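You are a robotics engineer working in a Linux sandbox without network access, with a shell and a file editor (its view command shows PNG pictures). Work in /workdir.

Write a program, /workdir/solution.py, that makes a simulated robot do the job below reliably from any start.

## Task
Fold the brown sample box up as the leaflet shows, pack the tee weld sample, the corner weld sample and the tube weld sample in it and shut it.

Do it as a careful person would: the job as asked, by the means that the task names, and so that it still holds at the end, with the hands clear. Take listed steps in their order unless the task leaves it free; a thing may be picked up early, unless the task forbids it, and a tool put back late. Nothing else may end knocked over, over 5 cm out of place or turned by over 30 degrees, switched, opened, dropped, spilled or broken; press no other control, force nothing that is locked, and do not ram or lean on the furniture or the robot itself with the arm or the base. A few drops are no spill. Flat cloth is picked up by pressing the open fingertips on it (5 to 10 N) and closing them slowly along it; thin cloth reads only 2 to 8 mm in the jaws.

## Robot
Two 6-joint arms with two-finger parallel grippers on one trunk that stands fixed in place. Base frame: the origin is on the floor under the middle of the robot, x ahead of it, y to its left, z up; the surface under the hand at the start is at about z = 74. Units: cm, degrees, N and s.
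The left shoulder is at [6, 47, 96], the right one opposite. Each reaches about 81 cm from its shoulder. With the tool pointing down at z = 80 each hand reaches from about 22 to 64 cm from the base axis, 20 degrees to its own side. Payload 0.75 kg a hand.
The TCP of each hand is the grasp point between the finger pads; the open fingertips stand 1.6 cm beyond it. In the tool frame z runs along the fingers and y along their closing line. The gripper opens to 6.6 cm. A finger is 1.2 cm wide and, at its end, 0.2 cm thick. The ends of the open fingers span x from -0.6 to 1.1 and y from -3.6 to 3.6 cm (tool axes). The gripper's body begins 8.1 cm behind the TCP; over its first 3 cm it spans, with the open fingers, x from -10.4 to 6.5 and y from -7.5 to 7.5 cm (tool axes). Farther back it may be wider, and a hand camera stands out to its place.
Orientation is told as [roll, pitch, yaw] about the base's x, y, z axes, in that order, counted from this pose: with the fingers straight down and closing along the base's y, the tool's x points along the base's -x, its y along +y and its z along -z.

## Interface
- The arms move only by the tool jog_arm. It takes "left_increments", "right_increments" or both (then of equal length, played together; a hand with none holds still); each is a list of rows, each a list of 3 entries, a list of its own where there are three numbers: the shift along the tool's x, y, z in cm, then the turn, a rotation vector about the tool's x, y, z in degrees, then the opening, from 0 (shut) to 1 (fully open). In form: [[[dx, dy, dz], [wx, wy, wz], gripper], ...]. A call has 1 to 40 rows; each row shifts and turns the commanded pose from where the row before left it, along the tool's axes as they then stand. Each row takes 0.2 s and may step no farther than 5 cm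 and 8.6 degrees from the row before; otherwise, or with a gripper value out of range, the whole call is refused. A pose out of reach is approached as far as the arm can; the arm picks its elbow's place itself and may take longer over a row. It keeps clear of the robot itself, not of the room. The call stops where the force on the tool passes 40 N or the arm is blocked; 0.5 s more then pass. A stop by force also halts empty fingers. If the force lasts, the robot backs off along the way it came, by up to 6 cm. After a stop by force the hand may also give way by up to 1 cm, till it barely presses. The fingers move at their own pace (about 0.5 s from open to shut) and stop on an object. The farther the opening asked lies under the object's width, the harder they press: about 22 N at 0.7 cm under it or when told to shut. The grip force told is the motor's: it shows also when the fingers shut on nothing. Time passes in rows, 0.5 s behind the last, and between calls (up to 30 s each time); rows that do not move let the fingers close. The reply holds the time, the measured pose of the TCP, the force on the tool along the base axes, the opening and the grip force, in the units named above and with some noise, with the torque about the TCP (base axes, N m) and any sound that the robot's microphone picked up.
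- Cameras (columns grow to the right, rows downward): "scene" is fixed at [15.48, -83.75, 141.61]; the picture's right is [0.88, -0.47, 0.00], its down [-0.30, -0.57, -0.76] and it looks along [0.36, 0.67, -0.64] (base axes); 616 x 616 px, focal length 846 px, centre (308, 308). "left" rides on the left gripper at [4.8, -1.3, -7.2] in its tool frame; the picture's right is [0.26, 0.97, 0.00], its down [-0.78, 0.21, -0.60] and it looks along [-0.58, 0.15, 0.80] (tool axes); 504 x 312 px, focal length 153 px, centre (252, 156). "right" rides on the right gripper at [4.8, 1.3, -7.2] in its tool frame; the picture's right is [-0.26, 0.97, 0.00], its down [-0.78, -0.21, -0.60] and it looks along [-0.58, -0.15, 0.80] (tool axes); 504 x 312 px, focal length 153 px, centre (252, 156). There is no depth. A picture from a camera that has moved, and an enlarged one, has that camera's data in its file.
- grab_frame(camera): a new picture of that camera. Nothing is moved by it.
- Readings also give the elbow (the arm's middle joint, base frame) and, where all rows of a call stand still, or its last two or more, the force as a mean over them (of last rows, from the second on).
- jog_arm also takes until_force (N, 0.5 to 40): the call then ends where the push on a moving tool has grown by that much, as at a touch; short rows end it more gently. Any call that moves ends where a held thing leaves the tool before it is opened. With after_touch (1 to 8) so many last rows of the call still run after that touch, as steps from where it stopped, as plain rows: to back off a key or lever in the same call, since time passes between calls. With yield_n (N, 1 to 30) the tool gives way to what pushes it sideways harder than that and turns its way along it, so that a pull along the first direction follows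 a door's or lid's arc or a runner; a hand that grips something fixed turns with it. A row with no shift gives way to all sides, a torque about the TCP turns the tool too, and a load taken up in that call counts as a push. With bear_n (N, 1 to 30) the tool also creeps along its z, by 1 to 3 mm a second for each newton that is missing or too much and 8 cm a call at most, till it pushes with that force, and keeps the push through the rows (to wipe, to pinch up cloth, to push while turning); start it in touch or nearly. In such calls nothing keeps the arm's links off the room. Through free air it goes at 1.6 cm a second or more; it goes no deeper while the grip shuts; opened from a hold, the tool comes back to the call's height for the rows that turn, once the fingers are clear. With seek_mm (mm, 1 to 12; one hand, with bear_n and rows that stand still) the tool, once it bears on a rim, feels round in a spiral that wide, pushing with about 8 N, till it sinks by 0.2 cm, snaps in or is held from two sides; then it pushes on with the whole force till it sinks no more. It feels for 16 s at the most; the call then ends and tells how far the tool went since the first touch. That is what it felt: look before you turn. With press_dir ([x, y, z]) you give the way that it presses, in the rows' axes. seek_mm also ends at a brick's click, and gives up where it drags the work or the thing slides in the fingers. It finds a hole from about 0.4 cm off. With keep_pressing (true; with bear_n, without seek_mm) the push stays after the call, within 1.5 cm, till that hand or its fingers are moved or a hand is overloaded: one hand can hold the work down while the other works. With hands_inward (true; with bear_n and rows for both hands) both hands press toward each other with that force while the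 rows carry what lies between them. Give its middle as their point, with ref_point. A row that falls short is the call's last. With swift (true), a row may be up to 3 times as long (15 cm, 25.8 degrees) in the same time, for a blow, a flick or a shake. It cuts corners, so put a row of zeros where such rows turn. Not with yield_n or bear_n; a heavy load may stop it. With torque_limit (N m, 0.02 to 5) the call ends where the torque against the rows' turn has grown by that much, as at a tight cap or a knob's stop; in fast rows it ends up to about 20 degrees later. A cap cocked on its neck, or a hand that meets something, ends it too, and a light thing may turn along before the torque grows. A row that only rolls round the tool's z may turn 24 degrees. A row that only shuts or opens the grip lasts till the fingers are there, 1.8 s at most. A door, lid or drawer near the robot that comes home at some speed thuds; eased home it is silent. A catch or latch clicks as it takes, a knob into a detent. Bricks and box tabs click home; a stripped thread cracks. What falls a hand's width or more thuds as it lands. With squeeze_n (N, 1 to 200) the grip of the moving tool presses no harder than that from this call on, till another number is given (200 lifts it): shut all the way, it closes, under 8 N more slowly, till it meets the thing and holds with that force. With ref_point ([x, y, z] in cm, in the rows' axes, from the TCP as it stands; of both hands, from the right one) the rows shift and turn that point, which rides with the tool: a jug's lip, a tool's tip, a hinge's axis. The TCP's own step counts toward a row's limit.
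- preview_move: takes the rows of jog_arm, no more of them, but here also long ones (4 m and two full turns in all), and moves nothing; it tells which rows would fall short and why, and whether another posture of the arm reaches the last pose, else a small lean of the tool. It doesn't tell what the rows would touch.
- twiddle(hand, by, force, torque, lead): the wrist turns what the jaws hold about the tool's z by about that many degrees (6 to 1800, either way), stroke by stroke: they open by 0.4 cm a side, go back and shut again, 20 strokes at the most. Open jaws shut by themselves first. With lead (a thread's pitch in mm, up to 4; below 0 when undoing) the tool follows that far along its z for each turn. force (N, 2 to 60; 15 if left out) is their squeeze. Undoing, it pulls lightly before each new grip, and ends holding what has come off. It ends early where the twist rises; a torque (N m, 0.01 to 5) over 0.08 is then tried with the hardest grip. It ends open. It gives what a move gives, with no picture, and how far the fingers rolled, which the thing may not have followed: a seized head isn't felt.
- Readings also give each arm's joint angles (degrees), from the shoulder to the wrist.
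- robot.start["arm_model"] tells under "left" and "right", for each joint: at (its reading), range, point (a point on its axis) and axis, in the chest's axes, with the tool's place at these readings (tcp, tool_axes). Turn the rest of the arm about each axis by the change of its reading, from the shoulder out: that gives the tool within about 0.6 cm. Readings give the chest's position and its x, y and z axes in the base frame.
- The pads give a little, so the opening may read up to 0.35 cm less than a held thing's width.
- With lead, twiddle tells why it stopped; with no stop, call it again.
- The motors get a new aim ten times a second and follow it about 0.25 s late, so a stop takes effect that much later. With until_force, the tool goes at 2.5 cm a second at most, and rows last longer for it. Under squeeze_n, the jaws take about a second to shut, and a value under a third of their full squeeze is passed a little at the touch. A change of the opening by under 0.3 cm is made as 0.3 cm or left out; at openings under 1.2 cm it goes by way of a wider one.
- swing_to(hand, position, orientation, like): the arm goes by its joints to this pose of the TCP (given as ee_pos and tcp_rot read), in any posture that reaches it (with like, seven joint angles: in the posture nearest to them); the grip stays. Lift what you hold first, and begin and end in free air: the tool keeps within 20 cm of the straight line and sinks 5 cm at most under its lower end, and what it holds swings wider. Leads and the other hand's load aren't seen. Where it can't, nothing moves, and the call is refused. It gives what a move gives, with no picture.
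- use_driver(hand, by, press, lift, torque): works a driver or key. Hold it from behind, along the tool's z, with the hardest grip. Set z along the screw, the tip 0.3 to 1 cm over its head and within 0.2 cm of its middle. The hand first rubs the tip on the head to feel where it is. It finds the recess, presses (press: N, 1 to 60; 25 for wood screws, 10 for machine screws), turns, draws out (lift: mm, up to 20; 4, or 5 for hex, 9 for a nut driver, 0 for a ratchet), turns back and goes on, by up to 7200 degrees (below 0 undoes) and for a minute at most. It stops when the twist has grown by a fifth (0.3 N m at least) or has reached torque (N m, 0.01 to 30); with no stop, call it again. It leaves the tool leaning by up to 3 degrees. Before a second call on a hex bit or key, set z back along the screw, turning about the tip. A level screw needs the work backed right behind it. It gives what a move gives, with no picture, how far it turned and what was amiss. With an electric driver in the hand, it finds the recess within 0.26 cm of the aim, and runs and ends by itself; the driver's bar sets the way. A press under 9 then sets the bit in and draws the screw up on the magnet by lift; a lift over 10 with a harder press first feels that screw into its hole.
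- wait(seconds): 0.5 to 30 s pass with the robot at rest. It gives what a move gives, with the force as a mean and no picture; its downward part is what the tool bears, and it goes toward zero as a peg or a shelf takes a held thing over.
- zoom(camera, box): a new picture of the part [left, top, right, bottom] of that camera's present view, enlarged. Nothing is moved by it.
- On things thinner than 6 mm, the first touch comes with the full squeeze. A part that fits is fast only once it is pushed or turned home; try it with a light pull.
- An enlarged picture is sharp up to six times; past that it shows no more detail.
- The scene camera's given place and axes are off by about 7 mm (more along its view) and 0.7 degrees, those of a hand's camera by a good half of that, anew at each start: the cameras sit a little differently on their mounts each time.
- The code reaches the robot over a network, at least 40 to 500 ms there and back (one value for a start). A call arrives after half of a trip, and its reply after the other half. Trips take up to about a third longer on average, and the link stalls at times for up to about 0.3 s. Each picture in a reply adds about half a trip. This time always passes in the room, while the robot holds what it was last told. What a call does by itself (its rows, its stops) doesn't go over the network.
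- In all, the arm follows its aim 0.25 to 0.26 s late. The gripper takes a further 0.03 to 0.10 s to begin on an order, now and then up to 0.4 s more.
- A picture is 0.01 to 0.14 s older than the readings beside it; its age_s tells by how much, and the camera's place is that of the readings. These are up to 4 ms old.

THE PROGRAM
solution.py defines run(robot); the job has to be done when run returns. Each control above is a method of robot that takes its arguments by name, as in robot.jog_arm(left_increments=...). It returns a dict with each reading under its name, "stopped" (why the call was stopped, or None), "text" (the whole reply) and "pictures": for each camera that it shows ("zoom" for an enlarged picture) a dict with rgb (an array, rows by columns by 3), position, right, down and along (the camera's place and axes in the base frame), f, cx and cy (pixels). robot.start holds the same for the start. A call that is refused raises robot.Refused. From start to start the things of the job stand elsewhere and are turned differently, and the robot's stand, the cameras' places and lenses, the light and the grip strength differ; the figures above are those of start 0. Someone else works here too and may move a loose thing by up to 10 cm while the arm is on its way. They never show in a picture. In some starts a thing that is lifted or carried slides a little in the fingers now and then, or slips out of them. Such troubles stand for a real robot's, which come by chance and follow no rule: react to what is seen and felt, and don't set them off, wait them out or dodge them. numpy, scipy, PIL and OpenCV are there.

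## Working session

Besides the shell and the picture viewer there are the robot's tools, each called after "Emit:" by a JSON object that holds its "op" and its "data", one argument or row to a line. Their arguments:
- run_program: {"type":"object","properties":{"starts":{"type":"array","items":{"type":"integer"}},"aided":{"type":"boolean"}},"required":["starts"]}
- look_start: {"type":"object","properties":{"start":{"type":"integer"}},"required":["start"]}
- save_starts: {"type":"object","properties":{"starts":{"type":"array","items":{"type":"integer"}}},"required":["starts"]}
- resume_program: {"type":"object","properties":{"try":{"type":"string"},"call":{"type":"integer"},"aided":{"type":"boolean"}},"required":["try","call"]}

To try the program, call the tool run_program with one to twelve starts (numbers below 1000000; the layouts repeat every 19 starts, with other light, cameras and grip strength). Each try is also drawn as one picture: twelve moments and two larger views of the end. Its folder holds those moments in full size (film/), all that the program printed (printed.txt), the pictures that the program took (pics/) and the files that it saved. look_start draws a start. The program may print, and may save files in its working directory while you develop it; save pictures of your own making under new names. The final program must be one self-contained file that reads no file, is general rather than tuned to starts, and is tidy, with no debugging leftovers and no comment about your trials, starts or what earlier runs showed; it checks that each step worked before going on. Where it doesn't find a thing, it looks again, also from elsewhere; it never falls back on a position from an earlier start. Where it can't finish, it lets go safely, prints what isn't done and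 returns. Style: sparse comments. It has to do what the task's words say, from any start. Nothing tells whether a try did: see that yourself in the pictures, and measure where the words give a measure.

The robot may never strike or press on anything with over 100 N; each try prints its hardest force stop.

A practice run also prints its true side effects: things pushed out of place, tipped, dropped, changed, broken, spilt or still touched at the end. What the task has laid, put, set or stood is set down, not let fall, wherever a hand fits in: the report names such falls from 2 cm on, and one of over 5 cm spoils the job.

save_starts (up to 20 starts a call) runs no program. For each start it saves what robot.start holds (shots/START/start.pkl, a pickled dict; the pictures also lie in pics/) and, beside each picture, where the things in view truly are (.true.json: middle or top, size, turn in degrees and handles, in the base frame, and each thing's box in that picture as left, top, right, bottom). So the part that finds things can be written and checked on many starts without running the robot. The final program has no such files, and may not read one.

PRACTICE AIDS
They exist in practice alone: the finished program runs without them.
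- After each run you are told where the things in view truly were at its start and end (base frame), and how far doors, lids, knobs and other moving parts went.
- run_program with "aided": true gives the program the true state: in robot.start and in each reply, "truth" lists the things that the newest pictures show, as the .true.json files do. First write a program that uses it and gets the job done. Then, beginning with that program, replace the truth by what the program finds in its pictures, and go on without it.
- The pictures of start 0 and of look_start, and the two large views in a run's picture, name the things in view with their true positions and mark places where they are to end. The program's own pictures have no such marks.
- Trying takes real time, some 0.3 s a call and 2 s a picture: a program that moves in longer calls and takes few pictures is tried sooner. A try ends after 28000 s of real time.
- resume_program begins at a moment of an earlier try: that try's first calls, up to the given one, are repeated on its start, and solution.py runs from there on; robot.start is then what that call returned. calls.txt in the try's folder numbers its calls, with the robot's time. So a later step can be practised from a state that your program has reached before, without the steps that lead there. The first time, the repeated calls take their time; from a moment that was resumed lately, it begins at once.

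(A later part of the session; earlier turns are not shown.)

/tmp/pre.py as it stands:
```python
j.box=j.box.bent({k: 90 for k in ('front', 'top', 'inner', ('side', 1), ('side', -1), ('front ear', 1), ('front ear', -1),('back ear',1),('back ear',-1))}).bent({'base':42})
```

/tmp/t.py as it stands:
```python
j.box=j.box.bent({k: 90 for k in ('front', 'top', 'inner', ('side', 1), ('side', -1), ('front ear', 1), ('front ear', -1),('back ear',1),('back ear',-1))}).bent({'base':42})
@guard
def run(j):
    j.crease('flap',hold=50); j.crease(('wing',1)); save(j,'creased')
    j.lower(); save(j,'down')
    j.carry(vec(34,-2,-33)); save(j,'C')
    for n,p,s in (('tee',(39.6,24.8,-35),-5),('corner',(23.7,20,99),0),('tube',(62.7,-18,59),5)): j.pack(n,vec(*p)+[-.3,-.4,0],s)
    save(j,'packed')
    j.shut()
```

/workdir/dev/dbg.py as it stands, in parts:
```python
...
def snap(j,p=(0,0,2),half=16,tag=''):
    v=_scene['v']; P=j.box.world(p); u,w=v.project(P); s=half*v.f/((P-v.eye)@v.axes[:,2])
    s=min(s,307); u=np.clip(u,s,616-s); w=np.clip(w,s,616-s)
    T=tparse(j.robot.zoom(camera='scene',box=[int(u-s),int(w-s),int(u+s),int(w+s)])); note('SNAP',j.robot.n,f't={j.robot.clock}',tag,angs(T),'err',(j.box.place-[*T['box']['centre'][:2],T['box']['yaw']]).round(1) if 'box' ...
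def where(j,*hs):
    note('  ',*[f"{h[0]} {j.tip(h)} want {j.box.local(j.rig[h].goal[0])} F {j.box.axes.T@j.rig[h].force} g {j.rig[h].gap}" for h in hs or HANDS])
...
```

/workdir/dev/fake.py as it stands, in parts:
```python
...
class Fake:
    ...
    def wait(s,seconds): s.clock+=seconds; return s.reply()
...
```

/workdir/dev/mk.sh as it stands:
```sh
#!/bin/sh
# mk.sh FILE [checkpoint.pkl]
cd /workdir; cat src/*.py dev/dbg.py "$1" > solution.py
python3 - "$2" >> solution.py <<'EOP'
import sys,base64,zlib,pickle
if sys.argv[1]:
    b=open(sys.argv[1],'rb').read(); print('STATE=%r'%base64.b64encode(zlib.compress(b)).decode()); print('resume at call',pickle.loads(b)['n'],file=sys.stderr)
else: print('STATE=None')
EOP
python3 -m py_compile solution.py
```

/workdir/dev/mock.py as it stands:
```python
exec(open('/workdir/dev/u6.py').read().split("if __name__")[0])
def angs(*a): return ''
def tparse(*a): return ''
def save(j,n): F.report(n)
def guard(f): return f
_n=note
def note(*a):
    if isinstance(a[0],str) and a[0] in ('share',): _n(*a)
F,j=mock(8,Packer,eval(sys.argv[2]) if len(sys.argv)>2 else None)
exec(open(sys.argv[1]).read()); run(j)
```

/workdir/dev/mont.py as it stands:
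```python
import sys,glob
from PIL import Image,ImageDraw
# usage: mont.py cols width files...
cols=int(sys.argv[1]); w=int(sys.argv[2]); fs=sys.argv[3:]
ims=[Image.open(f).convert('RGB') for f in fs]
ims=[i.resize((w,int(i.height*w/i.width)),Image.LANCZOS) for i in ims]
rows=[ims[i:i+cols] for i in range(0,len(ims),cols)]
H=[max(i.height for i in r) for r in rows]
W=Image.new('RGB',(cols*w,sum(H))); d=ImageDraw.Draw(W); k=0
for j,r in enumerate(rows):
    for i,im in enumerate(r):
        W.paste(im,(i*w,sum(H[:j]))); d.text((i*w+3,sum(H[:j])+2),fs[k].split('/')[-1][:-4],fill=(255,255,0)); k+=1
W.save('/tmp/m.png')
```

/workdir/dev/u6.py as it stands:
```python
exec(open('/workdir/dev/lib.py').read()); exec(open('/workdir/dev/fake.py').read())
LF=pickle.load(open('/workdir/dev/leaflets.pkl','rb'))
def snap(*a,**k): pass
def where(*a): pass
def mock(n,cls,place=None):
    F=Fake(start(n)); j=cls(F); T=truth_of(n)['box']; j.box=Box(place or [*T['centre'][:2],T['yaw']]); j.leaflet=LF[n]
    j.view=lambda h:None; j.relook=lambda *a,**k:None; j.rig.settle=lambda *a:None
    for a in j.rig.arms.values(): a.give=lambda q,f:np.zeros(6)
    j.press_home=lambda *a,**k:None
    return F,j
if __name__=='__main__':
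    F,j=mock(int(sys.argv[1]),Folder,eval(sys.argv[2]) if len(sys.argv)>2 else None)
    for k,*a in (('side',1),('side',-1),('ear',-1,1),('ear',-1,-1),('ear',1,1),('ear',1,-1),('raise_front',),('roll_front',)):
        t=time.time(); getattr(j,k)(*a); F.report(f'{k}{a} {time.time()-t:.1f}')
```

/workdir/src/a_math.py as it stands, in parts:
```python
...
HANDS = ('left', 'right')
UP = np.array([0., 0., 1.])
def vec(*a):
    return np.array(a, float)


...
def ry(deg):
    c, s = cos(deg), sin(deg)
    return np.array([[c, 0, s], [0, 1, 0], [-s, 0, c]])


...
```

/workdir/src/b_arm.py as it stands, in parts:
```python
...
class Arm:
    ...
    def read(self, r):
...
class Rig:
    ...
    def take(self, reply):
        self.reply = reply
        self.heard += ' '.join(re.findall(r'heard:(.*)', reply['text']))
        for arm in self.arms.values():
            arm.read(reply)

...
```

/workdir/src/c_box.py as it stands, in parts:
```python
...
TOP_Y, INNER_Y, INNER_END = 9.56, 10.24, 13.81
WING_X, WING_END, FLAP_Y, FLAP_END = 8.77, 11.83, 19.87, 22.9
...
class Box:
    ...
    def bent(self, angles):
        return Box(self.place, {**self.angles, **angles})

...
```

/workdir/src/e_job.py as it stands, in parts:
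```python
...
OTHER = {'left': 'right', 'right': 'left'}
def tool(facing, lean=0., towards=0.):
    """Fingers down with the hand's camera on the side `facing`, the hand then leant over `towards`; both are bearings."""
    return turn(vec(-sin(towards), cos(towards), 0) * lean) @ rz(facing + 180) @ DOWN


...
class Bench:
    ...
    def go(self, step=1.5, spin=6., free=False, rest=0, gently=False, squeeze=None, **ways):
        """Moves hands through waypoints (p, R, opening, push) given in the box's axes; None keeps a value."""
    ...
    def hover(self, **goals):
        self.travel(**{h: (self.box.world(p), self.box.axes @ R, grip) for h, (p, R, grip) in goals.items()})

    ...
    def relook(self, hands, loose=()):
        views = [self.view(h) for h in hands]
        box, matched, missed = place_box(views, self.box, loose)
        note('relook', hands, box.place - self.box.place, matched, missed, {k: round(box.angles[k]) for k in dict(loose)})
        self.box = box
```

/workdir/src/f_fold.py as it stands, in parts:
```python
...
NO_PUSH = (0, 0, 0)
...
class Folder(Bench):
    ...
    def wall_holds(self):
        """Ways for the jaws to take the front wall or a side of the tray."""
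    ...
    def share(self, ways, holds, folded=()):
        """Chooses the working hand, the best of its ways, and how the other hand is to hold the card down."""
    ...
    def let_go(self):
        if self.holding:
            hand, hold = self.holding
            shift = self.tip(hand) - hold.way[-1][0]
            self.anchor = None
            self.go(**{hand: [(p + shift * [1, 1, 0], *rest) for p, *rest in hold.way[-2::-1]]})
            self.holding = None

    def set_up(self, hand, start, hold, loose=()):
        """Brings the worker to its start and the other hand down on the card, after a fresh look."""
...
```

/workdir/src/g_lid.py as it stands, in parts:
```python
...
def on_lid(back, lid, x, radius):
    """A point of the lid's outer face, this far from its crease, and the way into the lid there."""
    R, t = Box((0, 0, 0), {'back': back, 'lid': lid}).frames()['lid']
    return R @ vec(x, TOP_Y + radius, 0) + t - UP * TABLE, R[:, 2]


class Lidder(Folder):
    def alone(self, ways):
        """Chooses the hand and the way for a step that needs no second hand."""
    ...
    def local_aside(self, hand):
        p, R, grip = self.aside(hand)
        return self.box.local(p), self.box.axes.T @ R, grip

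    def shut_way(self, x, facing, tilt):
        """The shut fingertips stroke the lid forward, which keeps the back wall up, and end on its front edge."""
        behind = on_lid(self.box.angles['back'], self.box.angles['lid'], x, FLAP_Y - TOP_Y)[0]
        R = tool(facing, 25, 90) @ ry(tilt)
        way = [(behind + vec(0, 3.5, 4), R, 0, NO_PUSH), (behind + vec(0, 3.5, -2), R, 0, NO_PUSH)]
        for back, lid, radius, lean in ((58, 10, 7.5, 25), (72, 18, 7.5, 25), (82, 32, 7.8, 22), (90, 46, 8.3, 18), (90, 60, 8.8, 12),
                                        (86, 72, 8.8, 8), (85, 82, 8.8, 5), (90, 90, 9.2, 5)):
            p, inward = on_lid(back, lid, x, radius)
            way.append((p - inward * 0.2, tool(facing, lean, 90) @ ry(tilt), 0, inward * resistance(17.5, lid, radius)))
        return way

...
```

```bash
cd /workdir && d=$(ls -dt runs/* | head -1); cat $d/log.txt | sed -E 's/(ls|rs|lfe|rfe|lbe|rbe|fw|wt|iw)=[0-9]+ //g' | cut -c1-190;  python3 dev/mont.py 5 310 $(ls $d/pics/*zoom.png | tail -15)
```

```text
share left 13 1.8
relook ['left'] [-0.01  0.1   0.04] 88 6 {'base': 37}
    down outer [2.82 0.86] mid [-0.19 19.4   0.73] gap 6.59 0.0 lean -2.37
SNAP 330 t=528.7 down bw=39 lw=97 rw=86 fl=33 box=[34.1, -11.7]-42 TILT 39 err [-1.3 -1.5  0.2]
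    up outer [-0.31  1.85] mid [-0.21 18.05  1.28] gap 3.24 0.0 lean -20.82
SNAP 332 t=531.5 up bw=39 lw=97 rw=86 fl=107 box=[34.1, -11.7]-42 TILT 39 err [-1.3 -1.5  0.2]
    flat outer [-2.08  0.84] mid [-0.5  17.08  0.77] gap 1.43 1.9 lean -5.38
SNAP 335 t=545.0 peak bw=39 lw=97 rw=86 fl=172 box=[33.7, -11.8]-42 TILT 39 err [-0.9 -1.4  0.2]
relook ['left'] [-0.28 -1.1   0.21] 138 0 {'flap': 97, 'base': 39}
SNAP 338 t=548.4 rest bw=39 lw=97 rw=86 fl=103 box=[33.8, -12.7]-41 TILT 39 err [-1.2 -1.6 -0.6]
share right 8 2.6
relook ['right'] [-0.51  0.39 -1.97] 31 10 {'base': 39}
    down outer [2.88 0.56] mid [ 8.38 15.7   0.41] gap 6.53 0.2 lean -2.62
SNAP 343 t=555.9 down bw=39 lw=97 rw=86 fl=103 box=[33.7, -12.7]-41 TILT 39 err [-1.7 -1.2 -2.6]
    up outer [-0.77  1.34] mid [ 6.5  15.33  0.8 ] gap 3.21 0.0 lean -19.82
SNAP 345 t=558.8 up bw=39 lw=97 rw=124 fl=103 box=[33.4, -12.8]-42 TILT 39 err [-1.4 -1.1 -1.6]
    flat outer [-2.91  0.53] mid [ 5.11 15.24  0.46] gap 1.51 1.3 lean -4.8
SNAP 347 t=563.6 peak bw=39 lw=97 rw=172 fl=103 box=[32.9, -12.6]-41 TILT 39 err [-0.9 -1.3 -2.6]
relook ['right'] [-0.62 -0.21  1.66] 56 10 {('wing', 1): 107, 'base': 39}
SNAP 350 t=567.0 rest bw=39 lw=97 rw=101 fl=103 box=[33.1, -12.3]-41 TILT 39 err [-1.7 -1.8 -0.9]
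CHECKPOINT creased call 350 t 567.0
share right 26 3.0
relook ('left', 'right') [ 0.53  0.51 -1.22] 206 39 {'back': 37, 'lid': 2}
SNAP 355 t=574.5 lowered bw=40 rw=100 box=[32.2, -13.3]-41 err [-0.2 -0.3 -2.2]
CHECKPOINT down call 355 t 574.5
share right 5 3.0
relook ['right'] [-0.06  0.    0.2 ] 3 42 {}
relook ('left', 'right') [ 0.04 -0.18  0.07] 226 10 {}
SNAP 363 t=586.9 carried bw=40 rw=100 box=[34.4, -1.7]-32 err [-0.4 -0.5 -0.9]
CHECKPOINT C call 363 t 586.9
pack tee left 12.0
gap 0.22
SNAP 373 t=602.2 tee bw=40 lw=97 fl=103 box=[34.4, -1.7]-32 err [-0.4 -0.5 -0.9]
pack corner left 8.6
gap 0.3
SNAP 383 t=616.4 corner bw=40 lw=97 box=[34.5, -1.8]-33 err [-0.5 -0.4  0.1]
pack tube right 10.0
gap 2.38
SNAP 393 t=634.0 tube bw=40 rw=100 box=[34.2, -1.7]-34 err [-0.2 -0.5  1.1]
CHECKPOINT packed call 393 t 634.0
share left 7 2.62
SNAP 396 t=644.8 0 bw=69 lid=4 lw=97 rw=100 fl=103 box=[32.2, -4.4]-35 err [1.8 2.2 2.1]
   l [ 0.14  7.12 11.99] want [-0.    7.21 11.37] F [-10.35   3.66   1.3 ] g 0.0
SNAP 398 t=647.2 1 bw=84 lid=6 lw=97 rw=100 fl=103 box=[32.2, -4.5]-35 err [1.8 2.3 2.1]
   l [-0.07  3.18 11.41] want [-0.    3.34 11.29] F [-11.52   5.29   1.  ] g 0.0
SNAP 400 t=649.6 2 bw=91 lid=7 lw=97 rw=100 fl=103 box=[31.3, -5.9]-35 err [2.7 3.7 2.1]
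   l [-0.04  0.03 10.07] want [-0.   -0.08 10.08] F [-9.46  5.78  1.6 ] g 0.0
SNAP 402 t=651.4 3 bw=89 lid=6 lw=97 rw=100 fl=103 box=[29.9, -8.4]-30 err [ 4.1  6.2 -2.9]
   l [-0.13 -1.79  8.66] want [ 0.   -1.8   8.76] F [-12.5   6.8   1.7] g 0.0
SNAP 404 t=652.8 4 bw=91 lid=8 lw=97 rw=100 fl=103 box=[29.9, -8.4]-30 err [ 4.1  6.2 -2.9]
   l [ 0.03 -1.95  7.62] want [-0.   -2.11  7.67] F [-12.73   8.44   1.4 ] g 0.0
SNAP 406 t=654.6 5 bw=90 lid=7 lw=97 rw=100 fl=103 box=[29.5, -9.2]-28 err [ 4.5  7.  -4.9]
   l [ 0.06 -2.18  6.19] want [-0.   -2.5   6.37] F [-11.92   8.84   2.1 ] g 0.0
SNAP 408 t=656.4 6 bw=91 lid=18 lw=97 rw=100 fl=103 box=[29.6, -9.2]-29 err [ 4.4  7.  -3.9]
   l [ 0.55 -3.4   5.29] want [-0.   -3.55  4.41] F [-11.93   8.48   9.5 ] g 0.0
SNAP 410 t=658.6 6 bw=91 lid=18 lw=97 rw=100 fl=103 box=[29.5, -9.3]-29 err [ 4.5  7.1 -3.9]
   l [ 0.55 -3.43  5.27] want [-0.   -3.55  4.41] F [ 9.1  -4.12 15.  ] g 0.0
SNAP 412 t=660.9 12 bw=91 lid=18 lw=97 rw=100 fl=103 box=[29.5, -9.2]-29 err [ 4.5  7.  -3.9]
   l [ 0.32 -3.37  5.22] want [-0.   -3.55  4.41] F [ 0.19 -0.11 19.1 ] g 0.0
SNAP 414 t=663.3 20 bw=90 lid=20 lw=97 rw=100 fl=103 box=[29.5, -9.2]-29 err [ 4.5  7.  -3.9]
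   l [ 0.14 -3.31  5.12] want [-0.   -3.55  4.41] F [ 3.91 -1.99 27.4 ] g 0.0
SNAP 416 t=665.7 28 bw=90 lid=19 lw=97 rw=100 fl=103 box=[29.4, -9.2]-29 err [ 4.6  7.  -3.9]
   l [ 0.   -3.36  5.11] want [-0.   -3.55  4.41] F [10.33 -5.1  35.2 ] g 0.0
SNAP 418 t=670.1 after bw=48 lid=8 lw=97 rw=100 fl=103 box=[28.4, -11.0]-30 err [ 5.6  8.8 -2.9]
SNAP 420 t=681.0 after bw=48 lid=8 lw=97 rw=100 fl=103 box=[28.4, -11.0]-30 err [ 5.6  8.8 -2.9]
SNAP 422 t=691.8 after bw=48 lid=8 lw=97 rw=100 fl=103 box=[28.4, -11.0]-30 err [ 5.6  8.8 -2.9]
```

View /tmp/m.png

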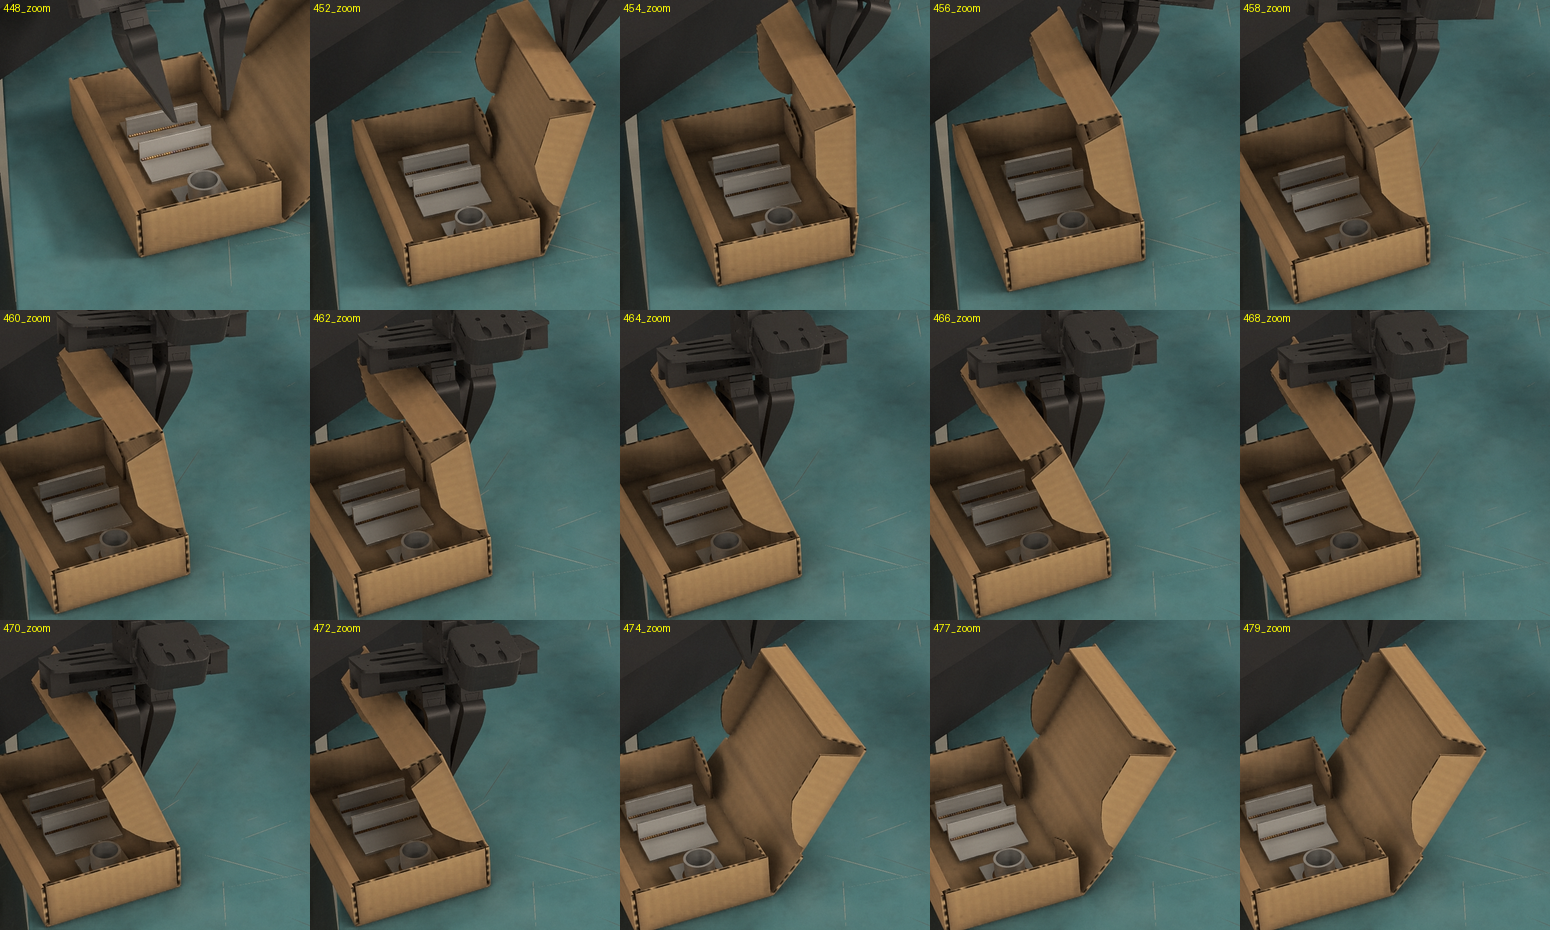

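```bash
cd /workdir
python3 - <<'EOF'
s=open('/workdir/src/g_lid.py').read()
a=s.index("    def shut_way(")
s=s[:a]+'''    def lid_way(self, steps, facing, tilt):
        """The shut fingertips go behind the lid and push it through (back, lid, radius, lean) steps."""
        behind = on_lid(self.box.angles['back'], self.box.angles['lid'], 0, FLAP_Y - TOP_Y)[0]
        R = tool(facing, 22, 90) @ ry(tilt)
        way = [(behind + vec(0, 3.5, 4), R, 0, NO_PUSH), (behind + vec(0, 3.5, -1.5), R, 0, NO_PUSH)]
        for back, lid, radius, lean in steps:
            p, inward = on_lid(back, lid, 0, radius)
            way.append((p - inward * 0.2, tool(facing, lean, 90) @ ry(tilt), 0, inward * 14 / radius))
        return way

    def break_lid(self):
        """Bends the lid's crease for the first time, which takes more force than the box would stand unheld."""
        steps = ((65, 4, 8, 22), (85, 8, 8, 22), (90, 22, 8, 22), (90, 38, 8.3, 20), (90, 50, 8.5, 18))
        kinds = list(product((0, 180), (0, 15, -15, 30, -30)))
        hand, i, hold = self.share([(self.lid_way(steps, *k), abs(k[1]) / 40) for k in kinds], self.wall_holds(), {'back': 90, 'lid': 50})
        self.set_up(hand, self.lid_way(steps, *kinds[i])[0][:3], hold, {'back': 5, 'lid': 3})
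        way = self.lid_way(steps, *kinds[i])
        self.go(**{hand: way[1:]}, step=0.7, rest=3)
        snap(self, (0, 0, 5), 13, 'broken'); where(self)
        self.go(**{hand: [(p + UP * 0.7, R, 0, NO_PUSH) for p, R, _, _ in way[-2:1:-1]] + [(way[2][0] + vec(0, 2, 7),)]})
        self.box = self.box.bent({'back': 47, 'lid': 22})
        self.let_go()
        self.relook(HANDS, {'back': 6, 'lid': 8})
        snap(self, (0, 0, 5), 13, 'rest')

    def shut(self):
        steps = ((62, 30, 8.5, 22), (74, 38, 8.5, 20), (86, 47, 8.5, 18), (89, 58, 8.7, 14), (87, 70, 8.8, 8), (85, 82, 8.8, 5), (90, 90, 9.2, 5))
        kinds = list(product((0, 180), (0, 15, -15, 30, -30)))
        hand, i = self.alone([(self.lid_way(steps, *k), abs(k[1]) / 40) for k in kinds])
        way = self.lid_way(steps, *kinds[i])
        self.hover(**{hand: way[0][:3], OTHER[hand]: self.local_aside(OTHER[hand])})
        self.rig.heard = ''
        for k, part in enumerate([way[1:4], way[4:5], way[5:6], way[6:7], way[7:8], way[8:]]):
            self.go(**{hand: part}, step=0.6, rest=1)
            snap(self, (0, 0, 5), 13, k); where(self, hand)
        for force in (6, 12, 20, 28):
            self.go(**{hand: (None, None, None, (0, 0, -force))}, rest=5)
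            snap(self, (0, 0, 5), 13, force); where(self, hand)
            if 'click' in self.rig.heard:
                break
        self.go(**{hand: [(None, None, None, NO_PUSH), (way[-1][0] + UP * 12,)]})
        for _ in range(3):
            snap(self, (0, 0, 5), 13, 'after')
            self.rig.take(self.robot.wait(seconds=10))
'''
open('/workdir/src/g_lid.py','w').write(s)
EOF
cat > dev/f3.py <<'EOF'
@guard
def run(j):
    j.break_lid(); save(j,'broken')
    j.shut()
EOF
sed "s/{'base':42}/{'back':42,'flap':100,('wing',1):100,('wing',-1):100}/" /tmp/pre.py > /tmp/pre2.py; cat /tmp/pre2.py dev/f3.py > /tmp/t.py; python3 dev/mock.py /tmp/t.py "(34,-2,-33)"; dev/mk.sh dev/f3.py runs/069_start8/ck_packed.pkl
```

```text
Traceback (most recent call last):
  File "/workdir/dev/mock.py", line 10, in <module>
    exec(open(sys.argv[1]).read()); run(j)
                                    ~~~^^^
  File "<string>", line 4, in run
  File "/workdir/src/g_lid.py", line 176, in break_lid
    hand, i, hold = self.share([(self.lid_way(steps, *k), abs(k[1]) / 40) for k in kinds], self.wall_holds(), {'back': 90, 'lid': 50})
                    ~~~~~~~~~~^^^^^^^^^^^^^^^^^^^^^^^^^^^^^^^^^^^^^^^^^^^^^^^^^^^^^^^^^^^^^^^^^^^^^^^^^^^^^^^^^^^^^^^^^^^^^^^^^^^^^^^^
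  File "/workdir/src/f_fold.py", line 110, in share
    raise Trouble('the hands cannot both get at the box')
Trouble: the hands cannot both get at the box
resume at call 393
```

```bash
cd /workdir; wc -l src/*.py dev/*.py; cat src/a_math.py src/b_arm.py
```

```text
    67 src/a_math.py
   243 src/b_arm.py
    97 src/c_box.py
   231 src/d_sight.py
   190 src/e_job.py
   361 src/f_fold.py
   205 src/g_lid.py
    41 src/h_pack.py
    21 dev/base.py
    12 dev/blank.py
    67 dev/dbg.py
    28 dev/e1.py
    18 dev/e10.py
    36 dev/e11.py
    13 dev/e2.py
    24 dev/e3.py
    23 dev/e4.py
    19 dev/e5.py
    15 dev/e6.py
    27 dev/e7.py
    19 dev/e8.py
    20 dev/e9.py
     9 dev/f1.py
    21 dev/f2.py
     4 dev/f3.py
    23 dev/f3_air.py
    40 dev/f4.py
    11 dev/f5.py
    25 dev/fake.py
    31 dev/g1.py
   173 dev/g_lid_air.py
    15 dev/geom.py
    32 dev/kin.py
    21 dev/lib.py
    68 dev/lib0.py
    10 dev/mock.py
    13 dev/mont.py
    20 dev/outl.py
    43 dev/pnp.py
    26 dev/rect.py
     8 dev/t1.py
    17 dev/t10.py
    11 dev/t11.py
    22 dev/t2.py
    13 dev/t3.py
    23 dev/t4.py
    11 dev/t5.py
    37 dev/t6.py
     8 dev/t7.py
    19 dev/t8.py
    17 dev/t9.py
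    15 dev/top.py
    16 dev/u1.py
    14 dev/u2.py
     8 dev/u3.py
     7 dev/u4.py
    12 dev/u5.py
    14 dev/u6.py
    13 dev/u7.py
    17 dev/v1.py
     5 dev/v2.py
    15 dev/w1.py
     9 dev/w2.py
    16 dev/w3.py
    24 dev/w4.py
  2733 total
import re
from itertools import product

import numpy as np
import cv2
from scipy.ndimage import distance_transform_edt, map_coordinates
from scipy.optimize import least_squares
from scipy.spatial.transform import Rotation

HANDS = ('left', 'right')
UP = np.array([0., 0., 1.])


def vec(*a):
    return np.array(a, float)


def unit(v):
    v = np.asarray(v, float)
    return v / np.linalg.norm(v)


def sin(deg):
    return np.sin(np.radians(deg))


def cos(deg):
    return np.cos(np.radians(deg))


def turn(deg):
    return cv2.Rodrigues(np.radians(np.asarray(deg, float)))[0]


def turn_of(R):
    return np.degrees(Rotation.from_matrix(R).as_rotvec())


def wrap(deg):
    return (deg + 180) % 360 - 180


def rx(deg):
    c, s = cos(deg), sin(deg)
    return np.array([[1, 0, 0], [0, c, -s], [0, s, c]])


def ry(deg):
    c, s = cos(deg), sin(deg)
    return np.array([[c, 0, s], [0, 1, 0], [-s, 0, c]])


def rz(deg):
    c, s = cos(deg), sin(deg)
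    return np.array([[c, -s, 0], [s, c, 0], [0, 0, 1]])


def axes(z, y):
    z = unit(z)
    y = unit(y - z * np.dot(y, z))
    return np.stack([np.cross(y, z), y, z], 1)


class Trouble(Exception):
    pass


# ---------------------------------------------------------------- arms

DOWN = np.diag([-1., 1., -1.])
UPPER, UPPER_BEND, FORE, WRIST = 30.59, 11.23, 30.0, 19.98
TIP = vec(0.45, 0, 1.61)
SPAN = 6.6
FRICTION = vec(0.28, 0.7, 0.55, 0.1, 0.13, 0.24)
STIFFNESS = vec(43, 265, 227, 10, 37, 10.4)
LIMITS = np.array([[-170, 170], [-100, 68], [5, 174], [-170, 170], [5, 123], [-171, 171]])
HAND_BALLS = np.array([(-0.45, 0, -11.7, 3.8), (-0.45, 4.8, -11.7, 3.3), (-0.45, -4.8, -11.7, 3.3), (4.5, 0, -9.4, 2.0),
                       (-8.7, 0, -13.2, 3.2), (-4.5, 0, -15, 2.5), (-0.45, 0, -17, 3.6), (-0.45, 0, -21.6, 3.6)])
FINGER_BALLS = np.array([(0, 0, -1.2, 0.8), (0, 0.2, -3.2, 1.5), (-0.2, 0.6, -6.2, 2.5)])


class Arm:
    """Kinematics and state of one arm. Poses are those of the middle of the fingertips."""

    def __init__(self, name, reading):
        self.name = name
        self.side = 1 if name == 'left' else -1
        self.shoulder = np.add(reading['chest position'], reading['arm_model'][name]['point'][1])
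        self.offset, self.mount = np.zeros(6), np.zeros(6)
        self.heading, self.drift = np.zeros(6), np.zeros(6)
        self.read(reading)
        picture, (p, R) = reading['pictures'][name], self.told
        self.camera = ((picture['position'] - p) @ R - TIP, R.T @ np.stack([picture[k] for k in ('right', 'down', 'along')], 1))
        self.cmd = self.told
        self.grip = min(1., self.gap / SPAN)
        self.goal = self.pose()
        self.push = np.zeros(3)
        self.bend = np.zeros(6)

    def read(self, r):
        a, s = r[self.name + '_joint angles'], -self.side
        rough = vec(s * a[0], a[1], a[3], s * a[4], a[5], s * a[6])
        R = Rotation.from_euler('xyz', r[self.name + '_tcp_rot'], degrees=True).as_matrix() @ DOWN
        self.told = (vec(*r[self.name + '_ee_pos']), R)
        fine = self.ik(self.told[0] + R @ TIP, R, rough)
        self.q = fine if fine is not None and np.abs(fine - rough).max() < 0.4 else rough
        self.gap = r[self.name + '_finger_gap']
        self.force = vec(*r[self.name + '_wrist_force'])

    def chain(self, q):
        A = rz(q[0])
        elbow = self.shoulder + A @ ry(q[1] + UPPER_BEND)[:, 2] * UPPER
        F = A @ ry(q[1] + q[2] - 90)
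        return elbow, elbow + F[:, 0] * FORE, F @ rx(q[3]) @ ry(q[4]) @ rx(q[5]) @ ry(90)

    def fk(self, q):
        _, wrist, R = self.chain(q)
        return wrist + R @ (TIP + [0, 0, WRIST]), R

    def ik(self, p, R, near):
        d = p - R @ (TIP + [0, 0, WRIST]) - self.shoulder
        r, far = np.hypot(d[0], d[1]), np.linalg.norm(d)
        if not 8 < far < UPPER + FORE - 0.1:
            return None
        waist = np.degrees(np.arctan2(d[1], d[0]))
        upper = np.degrees(np.arctan2(r, d[2]) - np.arccos((UPPER**2 + far**2 - FORE**2) / (2 * UPPER * far)))
        bend = 180 - np.degrees(np.arccos((UPPER**2 + FORE**2 - far**2) / (2 * UPPER * FORE)))
        M = (rz(waist) @ ry(upper + bend - 90)).T @ R @ ry(-90)
        options = []
        for s in (1, -1):
            w = np.degrees([np.arctan2(s * M[1, 0], -s * M[2, 0]), s * np.arccos(np.clip(M[0, 0], -1, 1)),
                            np.arctan2(s * M[0, 1], s * M[0, 2])])
            options.append(np.r_[waist, upper - UPPER_BEND, bend + UPPER_BEND, near[3:] + wrap(w - near[3:])])
        return min(options, key=lambda q: np.abs(q - near).sum())

    def solve(self, p, R):
        """The joint angles for a pose with the wrist bent the usual way, or None."""
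        q = self.ik(p, R, vec(0, 0, 0, 0, 400, 0))
        if q is not None:
            q = wrap(q)
            if q[4] < 0:
                q[3:] = wrap(q[3] + 180), -q[4], wrap(q[5] + 180)
        return q

    def ease(self, q):
        """How many degrees a posture stays away from the joints' ends and from a stretched arm or wrist."""
        return -99 if q is None else min((q - LIMITS[:, 0]).min(), (LIMITS[:, 1] - q).min(), q[2] - 25, q[4] - 12)

    def balls(self, q, grip):
        elbow, wrist, R = self.chain(q)
        half = FINGER_BALLS + [0, grip * SPAN / 2, 0, 0]
        hand = np.r_[half, half * [1, -1, 1, 1], HAND_BALLS]
        hand[:, :3] = wrist + (hand[:, :3] + TIP + [0, 0, WRIST]) @ R.T
        return np.r_[hand, [(*(wrist + (elbow - wrist) * t), 4.5) for t in (0.25, 0.5, 0.75, 1)]]

    def bodies(self, q, grip, push=None):
        """The arm's balls where it truly is, and where its command puts it for the robot's own guard."""
        bend = self.give(q, push) if push is not None and np.linalg.norm(push) > 4 else 0
        return np.array([self.balls(q, grip), self.balls(q - self.offset + bend + [0, -1, -0.5, 0, 0, 0], grip)])

    def pose(self):
        return self.fk(self.q + self.offset)

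    def give(self, q, push):
        """How far the joints yield when the fingertips push with this force."""
        tips = np.array([self.fk(nudged)[0] for nudged in q + 0.01 * np.eye(7, 6)])
        J = (tips[:6] - tips[6]) / np.radians(0.01) / 100
        return np.degrees(J @ push / STIFFNESS)

    def spring(self, push):
        """How far this push would move the fingertips if nothing stood against it."""
        q = self.q + self.offset
        return (self.fk(q + 0.1 * self.give(q, push))[0] - self.fk(q)[0]) * 10

    def trail(self, q):
        """How far the command has to lead the joints, for their weight and for their friction on the present heading."""
        elbow, wrist, R = self.chain(q)
        load = (1.5 * (elbow - self.shoulder) + wrist - elbow + 5 * R[:, 2]) @ rz(q[0])[:, 0] / 40 - 1.37
        sag = vec(0, -1.15 - 0.7 * load, -0.45, np.cross(R[:, 2], UP) @ (wrist - elbow) / 21, 0, 0)
        return sag + self.drift + (FRICTION + vec(0, 0.5 * load, 0, 0, 0, 0)) * self.heading

    def orders(self, path, gently=False):
        """The poses to command for a path, with the joints' sag, friction and give made up for."""
        q, out = self.q, []
        for p, R, grip, push in path:
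            want = self.ik(p, R, q + self.offset)
            if want is None:
                raise Trouble('the %s hand cannot reach %s' % (self.name, np.round(p)))
            bend = self.give(want, push) if push.any() else np.zeros(6)
            want = want - self.offset
            drive = want - q + (bend - self.bend) * (np.abs(want - q) < 0.03) * ((FRICTION < 0.3) | (np.linalg.norm(push) > 8))
            swing = 0.25 if gently else 2
            self.heading = np.clip(self.heading + np.clip(drive / 0.06, -swing, swing), -1, 1)
            q, self.bend, self.push, self.goal, self.grip = want, bend, push, (p, R), grip
            P, Q = self.fk(q + bend + self.trail(q))
            out.append((P - Q @ TIP, Q, grip))
        return out

    def rows(self, orders):
        out = []
        for P, Q, grip in orders:
            p, R = self.cmd
            out.append([(R.T @ (P - p)).tolist(), turn_of(R.T @ Q).tolist(), float(grip)])
            self.cmd = (P, Q)
        return out

    def resume(self):
        self.cmd, self.goal, self.heading = self.told, self.pose(), np.zeros(6)
        self.push, self.bend = np.zeros(3), np.zeros(6)

    def lag(self):
        q = self.ik(self.cmd[0] + self.cmd[1] @ TIP, self.cmd[1], self.q)
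        return np.zeros(6) if q is None else q - self.q

    def learn_sag(self, before):
        moved = (np.abs(self.q - before) > 1.0) & (np.abs(self.heading) > 0.99)
        self.drift = self.drift + 0.4 * moved * np.clip(self.lag() - self.trail(self.q), -1, 1)


class Rig:
    def __init__(self, robot):
        self.robot = robot
        self.arms = {h: Arm(h, robot.start) for h in HANDS}
        self.reply, self.heard = robot.start, ''

    def __getitem__(self, hand):
        return self.arms[hand]

    def take(self, reply):
        self.reply = reply
        self.heard += ' '.join(re.findall(r'heard:(.*)', reply['text']))
        for arm in self.arms.values():
            arm.read(reply)

    def move(self, ways, step=1.5, spin=6., free=False, rest=0, **options):
        """Moves the hands together through their waypoints (p, R, opening, push); None keeps a value."""
        last = {h: (*self[h].goal, self[h].grip, self[h].push) for h in ways}
        paths = {h: [] for h in ways}
        for k in range(max(map(len, ways.values()))):
            ends, n = {}, 1
            for h, way in ways.items():
                point = tuple(way[k]) if k < len(way) else ()
                ends[h] = [old if new is None else new for old, new in zip(last[h], (point + (None,) * 4))]
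                n = max(n, int(np.ceil(max(np.linalg.norm(ends[h][0] - last[h][0]) / step,
                                           np.linalg.norm(turn_of(last[h][1].T @ ends[h][1])) / spin,
                                           np.linalg.norm(ends[h][3] - last[h][3]) / 3))))
            for h, (P, Q, G, F) in ends.items():
                p, R, g, f = last[h]
                w = turn_of(R.T @ Q)
                paths[h] += [(p + (P - p) * t, R @ turn(w * t), g + (G - g) * t, f + (F - f) * t)
                             for t in np.arange(1, n + 1) / n]
                last[h] = (P, Q, G, F)
        return self.play({h: path + path[-1:] * rest for h, path in paths.items()}, free, **options)

    def play(self, paths, free=False, gently=False, **options):
        before = {h: self[h].q for h in paths}
        orders = {h: self[h].orders(path, gently) for h, path in paths.items()}
        while any(orders.values()):
            standing = {h: (*self[h].cmd, self[h].grip) for h in HANDS}
            self.take(self.robot.jog_arm(**{h + '_increments': self[h].rows(todo[:40]) for h, todo in orders.items()}, **options))
            stop = self.reply['stopped']
            if stop and 'left the tool' in stop:
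                note('  go on:', stop[:60])
                orders = self.catch_up(orders, standing, int(re.search(r'row (\d+)', stop).group(1)) - 1)
            elif stop or 'out of reach' in self.reply['text']:
                note('stopped:', stop)
                for arm in self.arms.values():
                    arm.resume()
                raise Trouble('a hand was stopped')
            else:
                orders = {h: todo[40:] for h, todo in orders.items()}
        for h in paths if free else ():
            self[h].learn_sag(before[h])

    def catch_up(self, orders, standing, done):
        """The orders left after a stop, which has set both commands to the measured poses."""
        count = len(next(iter(orders.values()))) - done
        rest = {h: orders[h][done:] if h in orders else [standing[h]] * count for h in HANDS}
        for h, todo in rest.items():
            (p, R), (P, Q, grip) = self[h].told, todo[0]
            self[h].cmd = (p, R)
            todo[:0] = [(p + (P - p) * t, R @ turn(turn_of(R.T @ Q) * t), grip) for t in (0.25, 0.5, 0.75)]
        return rest

    def swing(self, hand, p, R):
        arm = self[hand]
        q = arm.ik(p, R, arm.q + arm.offset)
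        if q is None:
            raise Trouble('the %s hand cannot reach %s' % (hand, np.round(p)))
        P, Q = arm.fk(q - arm.offset)
        P, s = P - Q @ TIP, -arm.side
        rpy = Rotation.from_matrix(Q @ DOWN.T).as_euler('xyz', degrees=True)
        self.take(self.robot.swing_to(hand=hand, position=P.tolist(), orientation=rpy.tolist(),
                                      like=[s * q[0], q[1], 0., q[2], s * q[3], q[4], s * q[5]]))
        arm.resume()
        if not self.reply['stopped']:
            arm.cmd, arm.goal = (P, Q), (p, R)

    def settle(self, hands, within=0.12):
        for _ in range(3):
            off = [h for h in hands if np.linalg.norm(self[h].pose()[0] - self[h].goal[0]) > within]
            if not off:
                break
            for h in off:
                arm = self[h]
                miss = arm.ik(*arm.goal, arm.q + arm.offset) - arm.offset - arm.q
                arm.drift = arm.drift + 0.5 * np.clip(miss, -0.6, 0.6) * (miss * arm.heading > 0)
            self.move({h: [()] for h in off})
```

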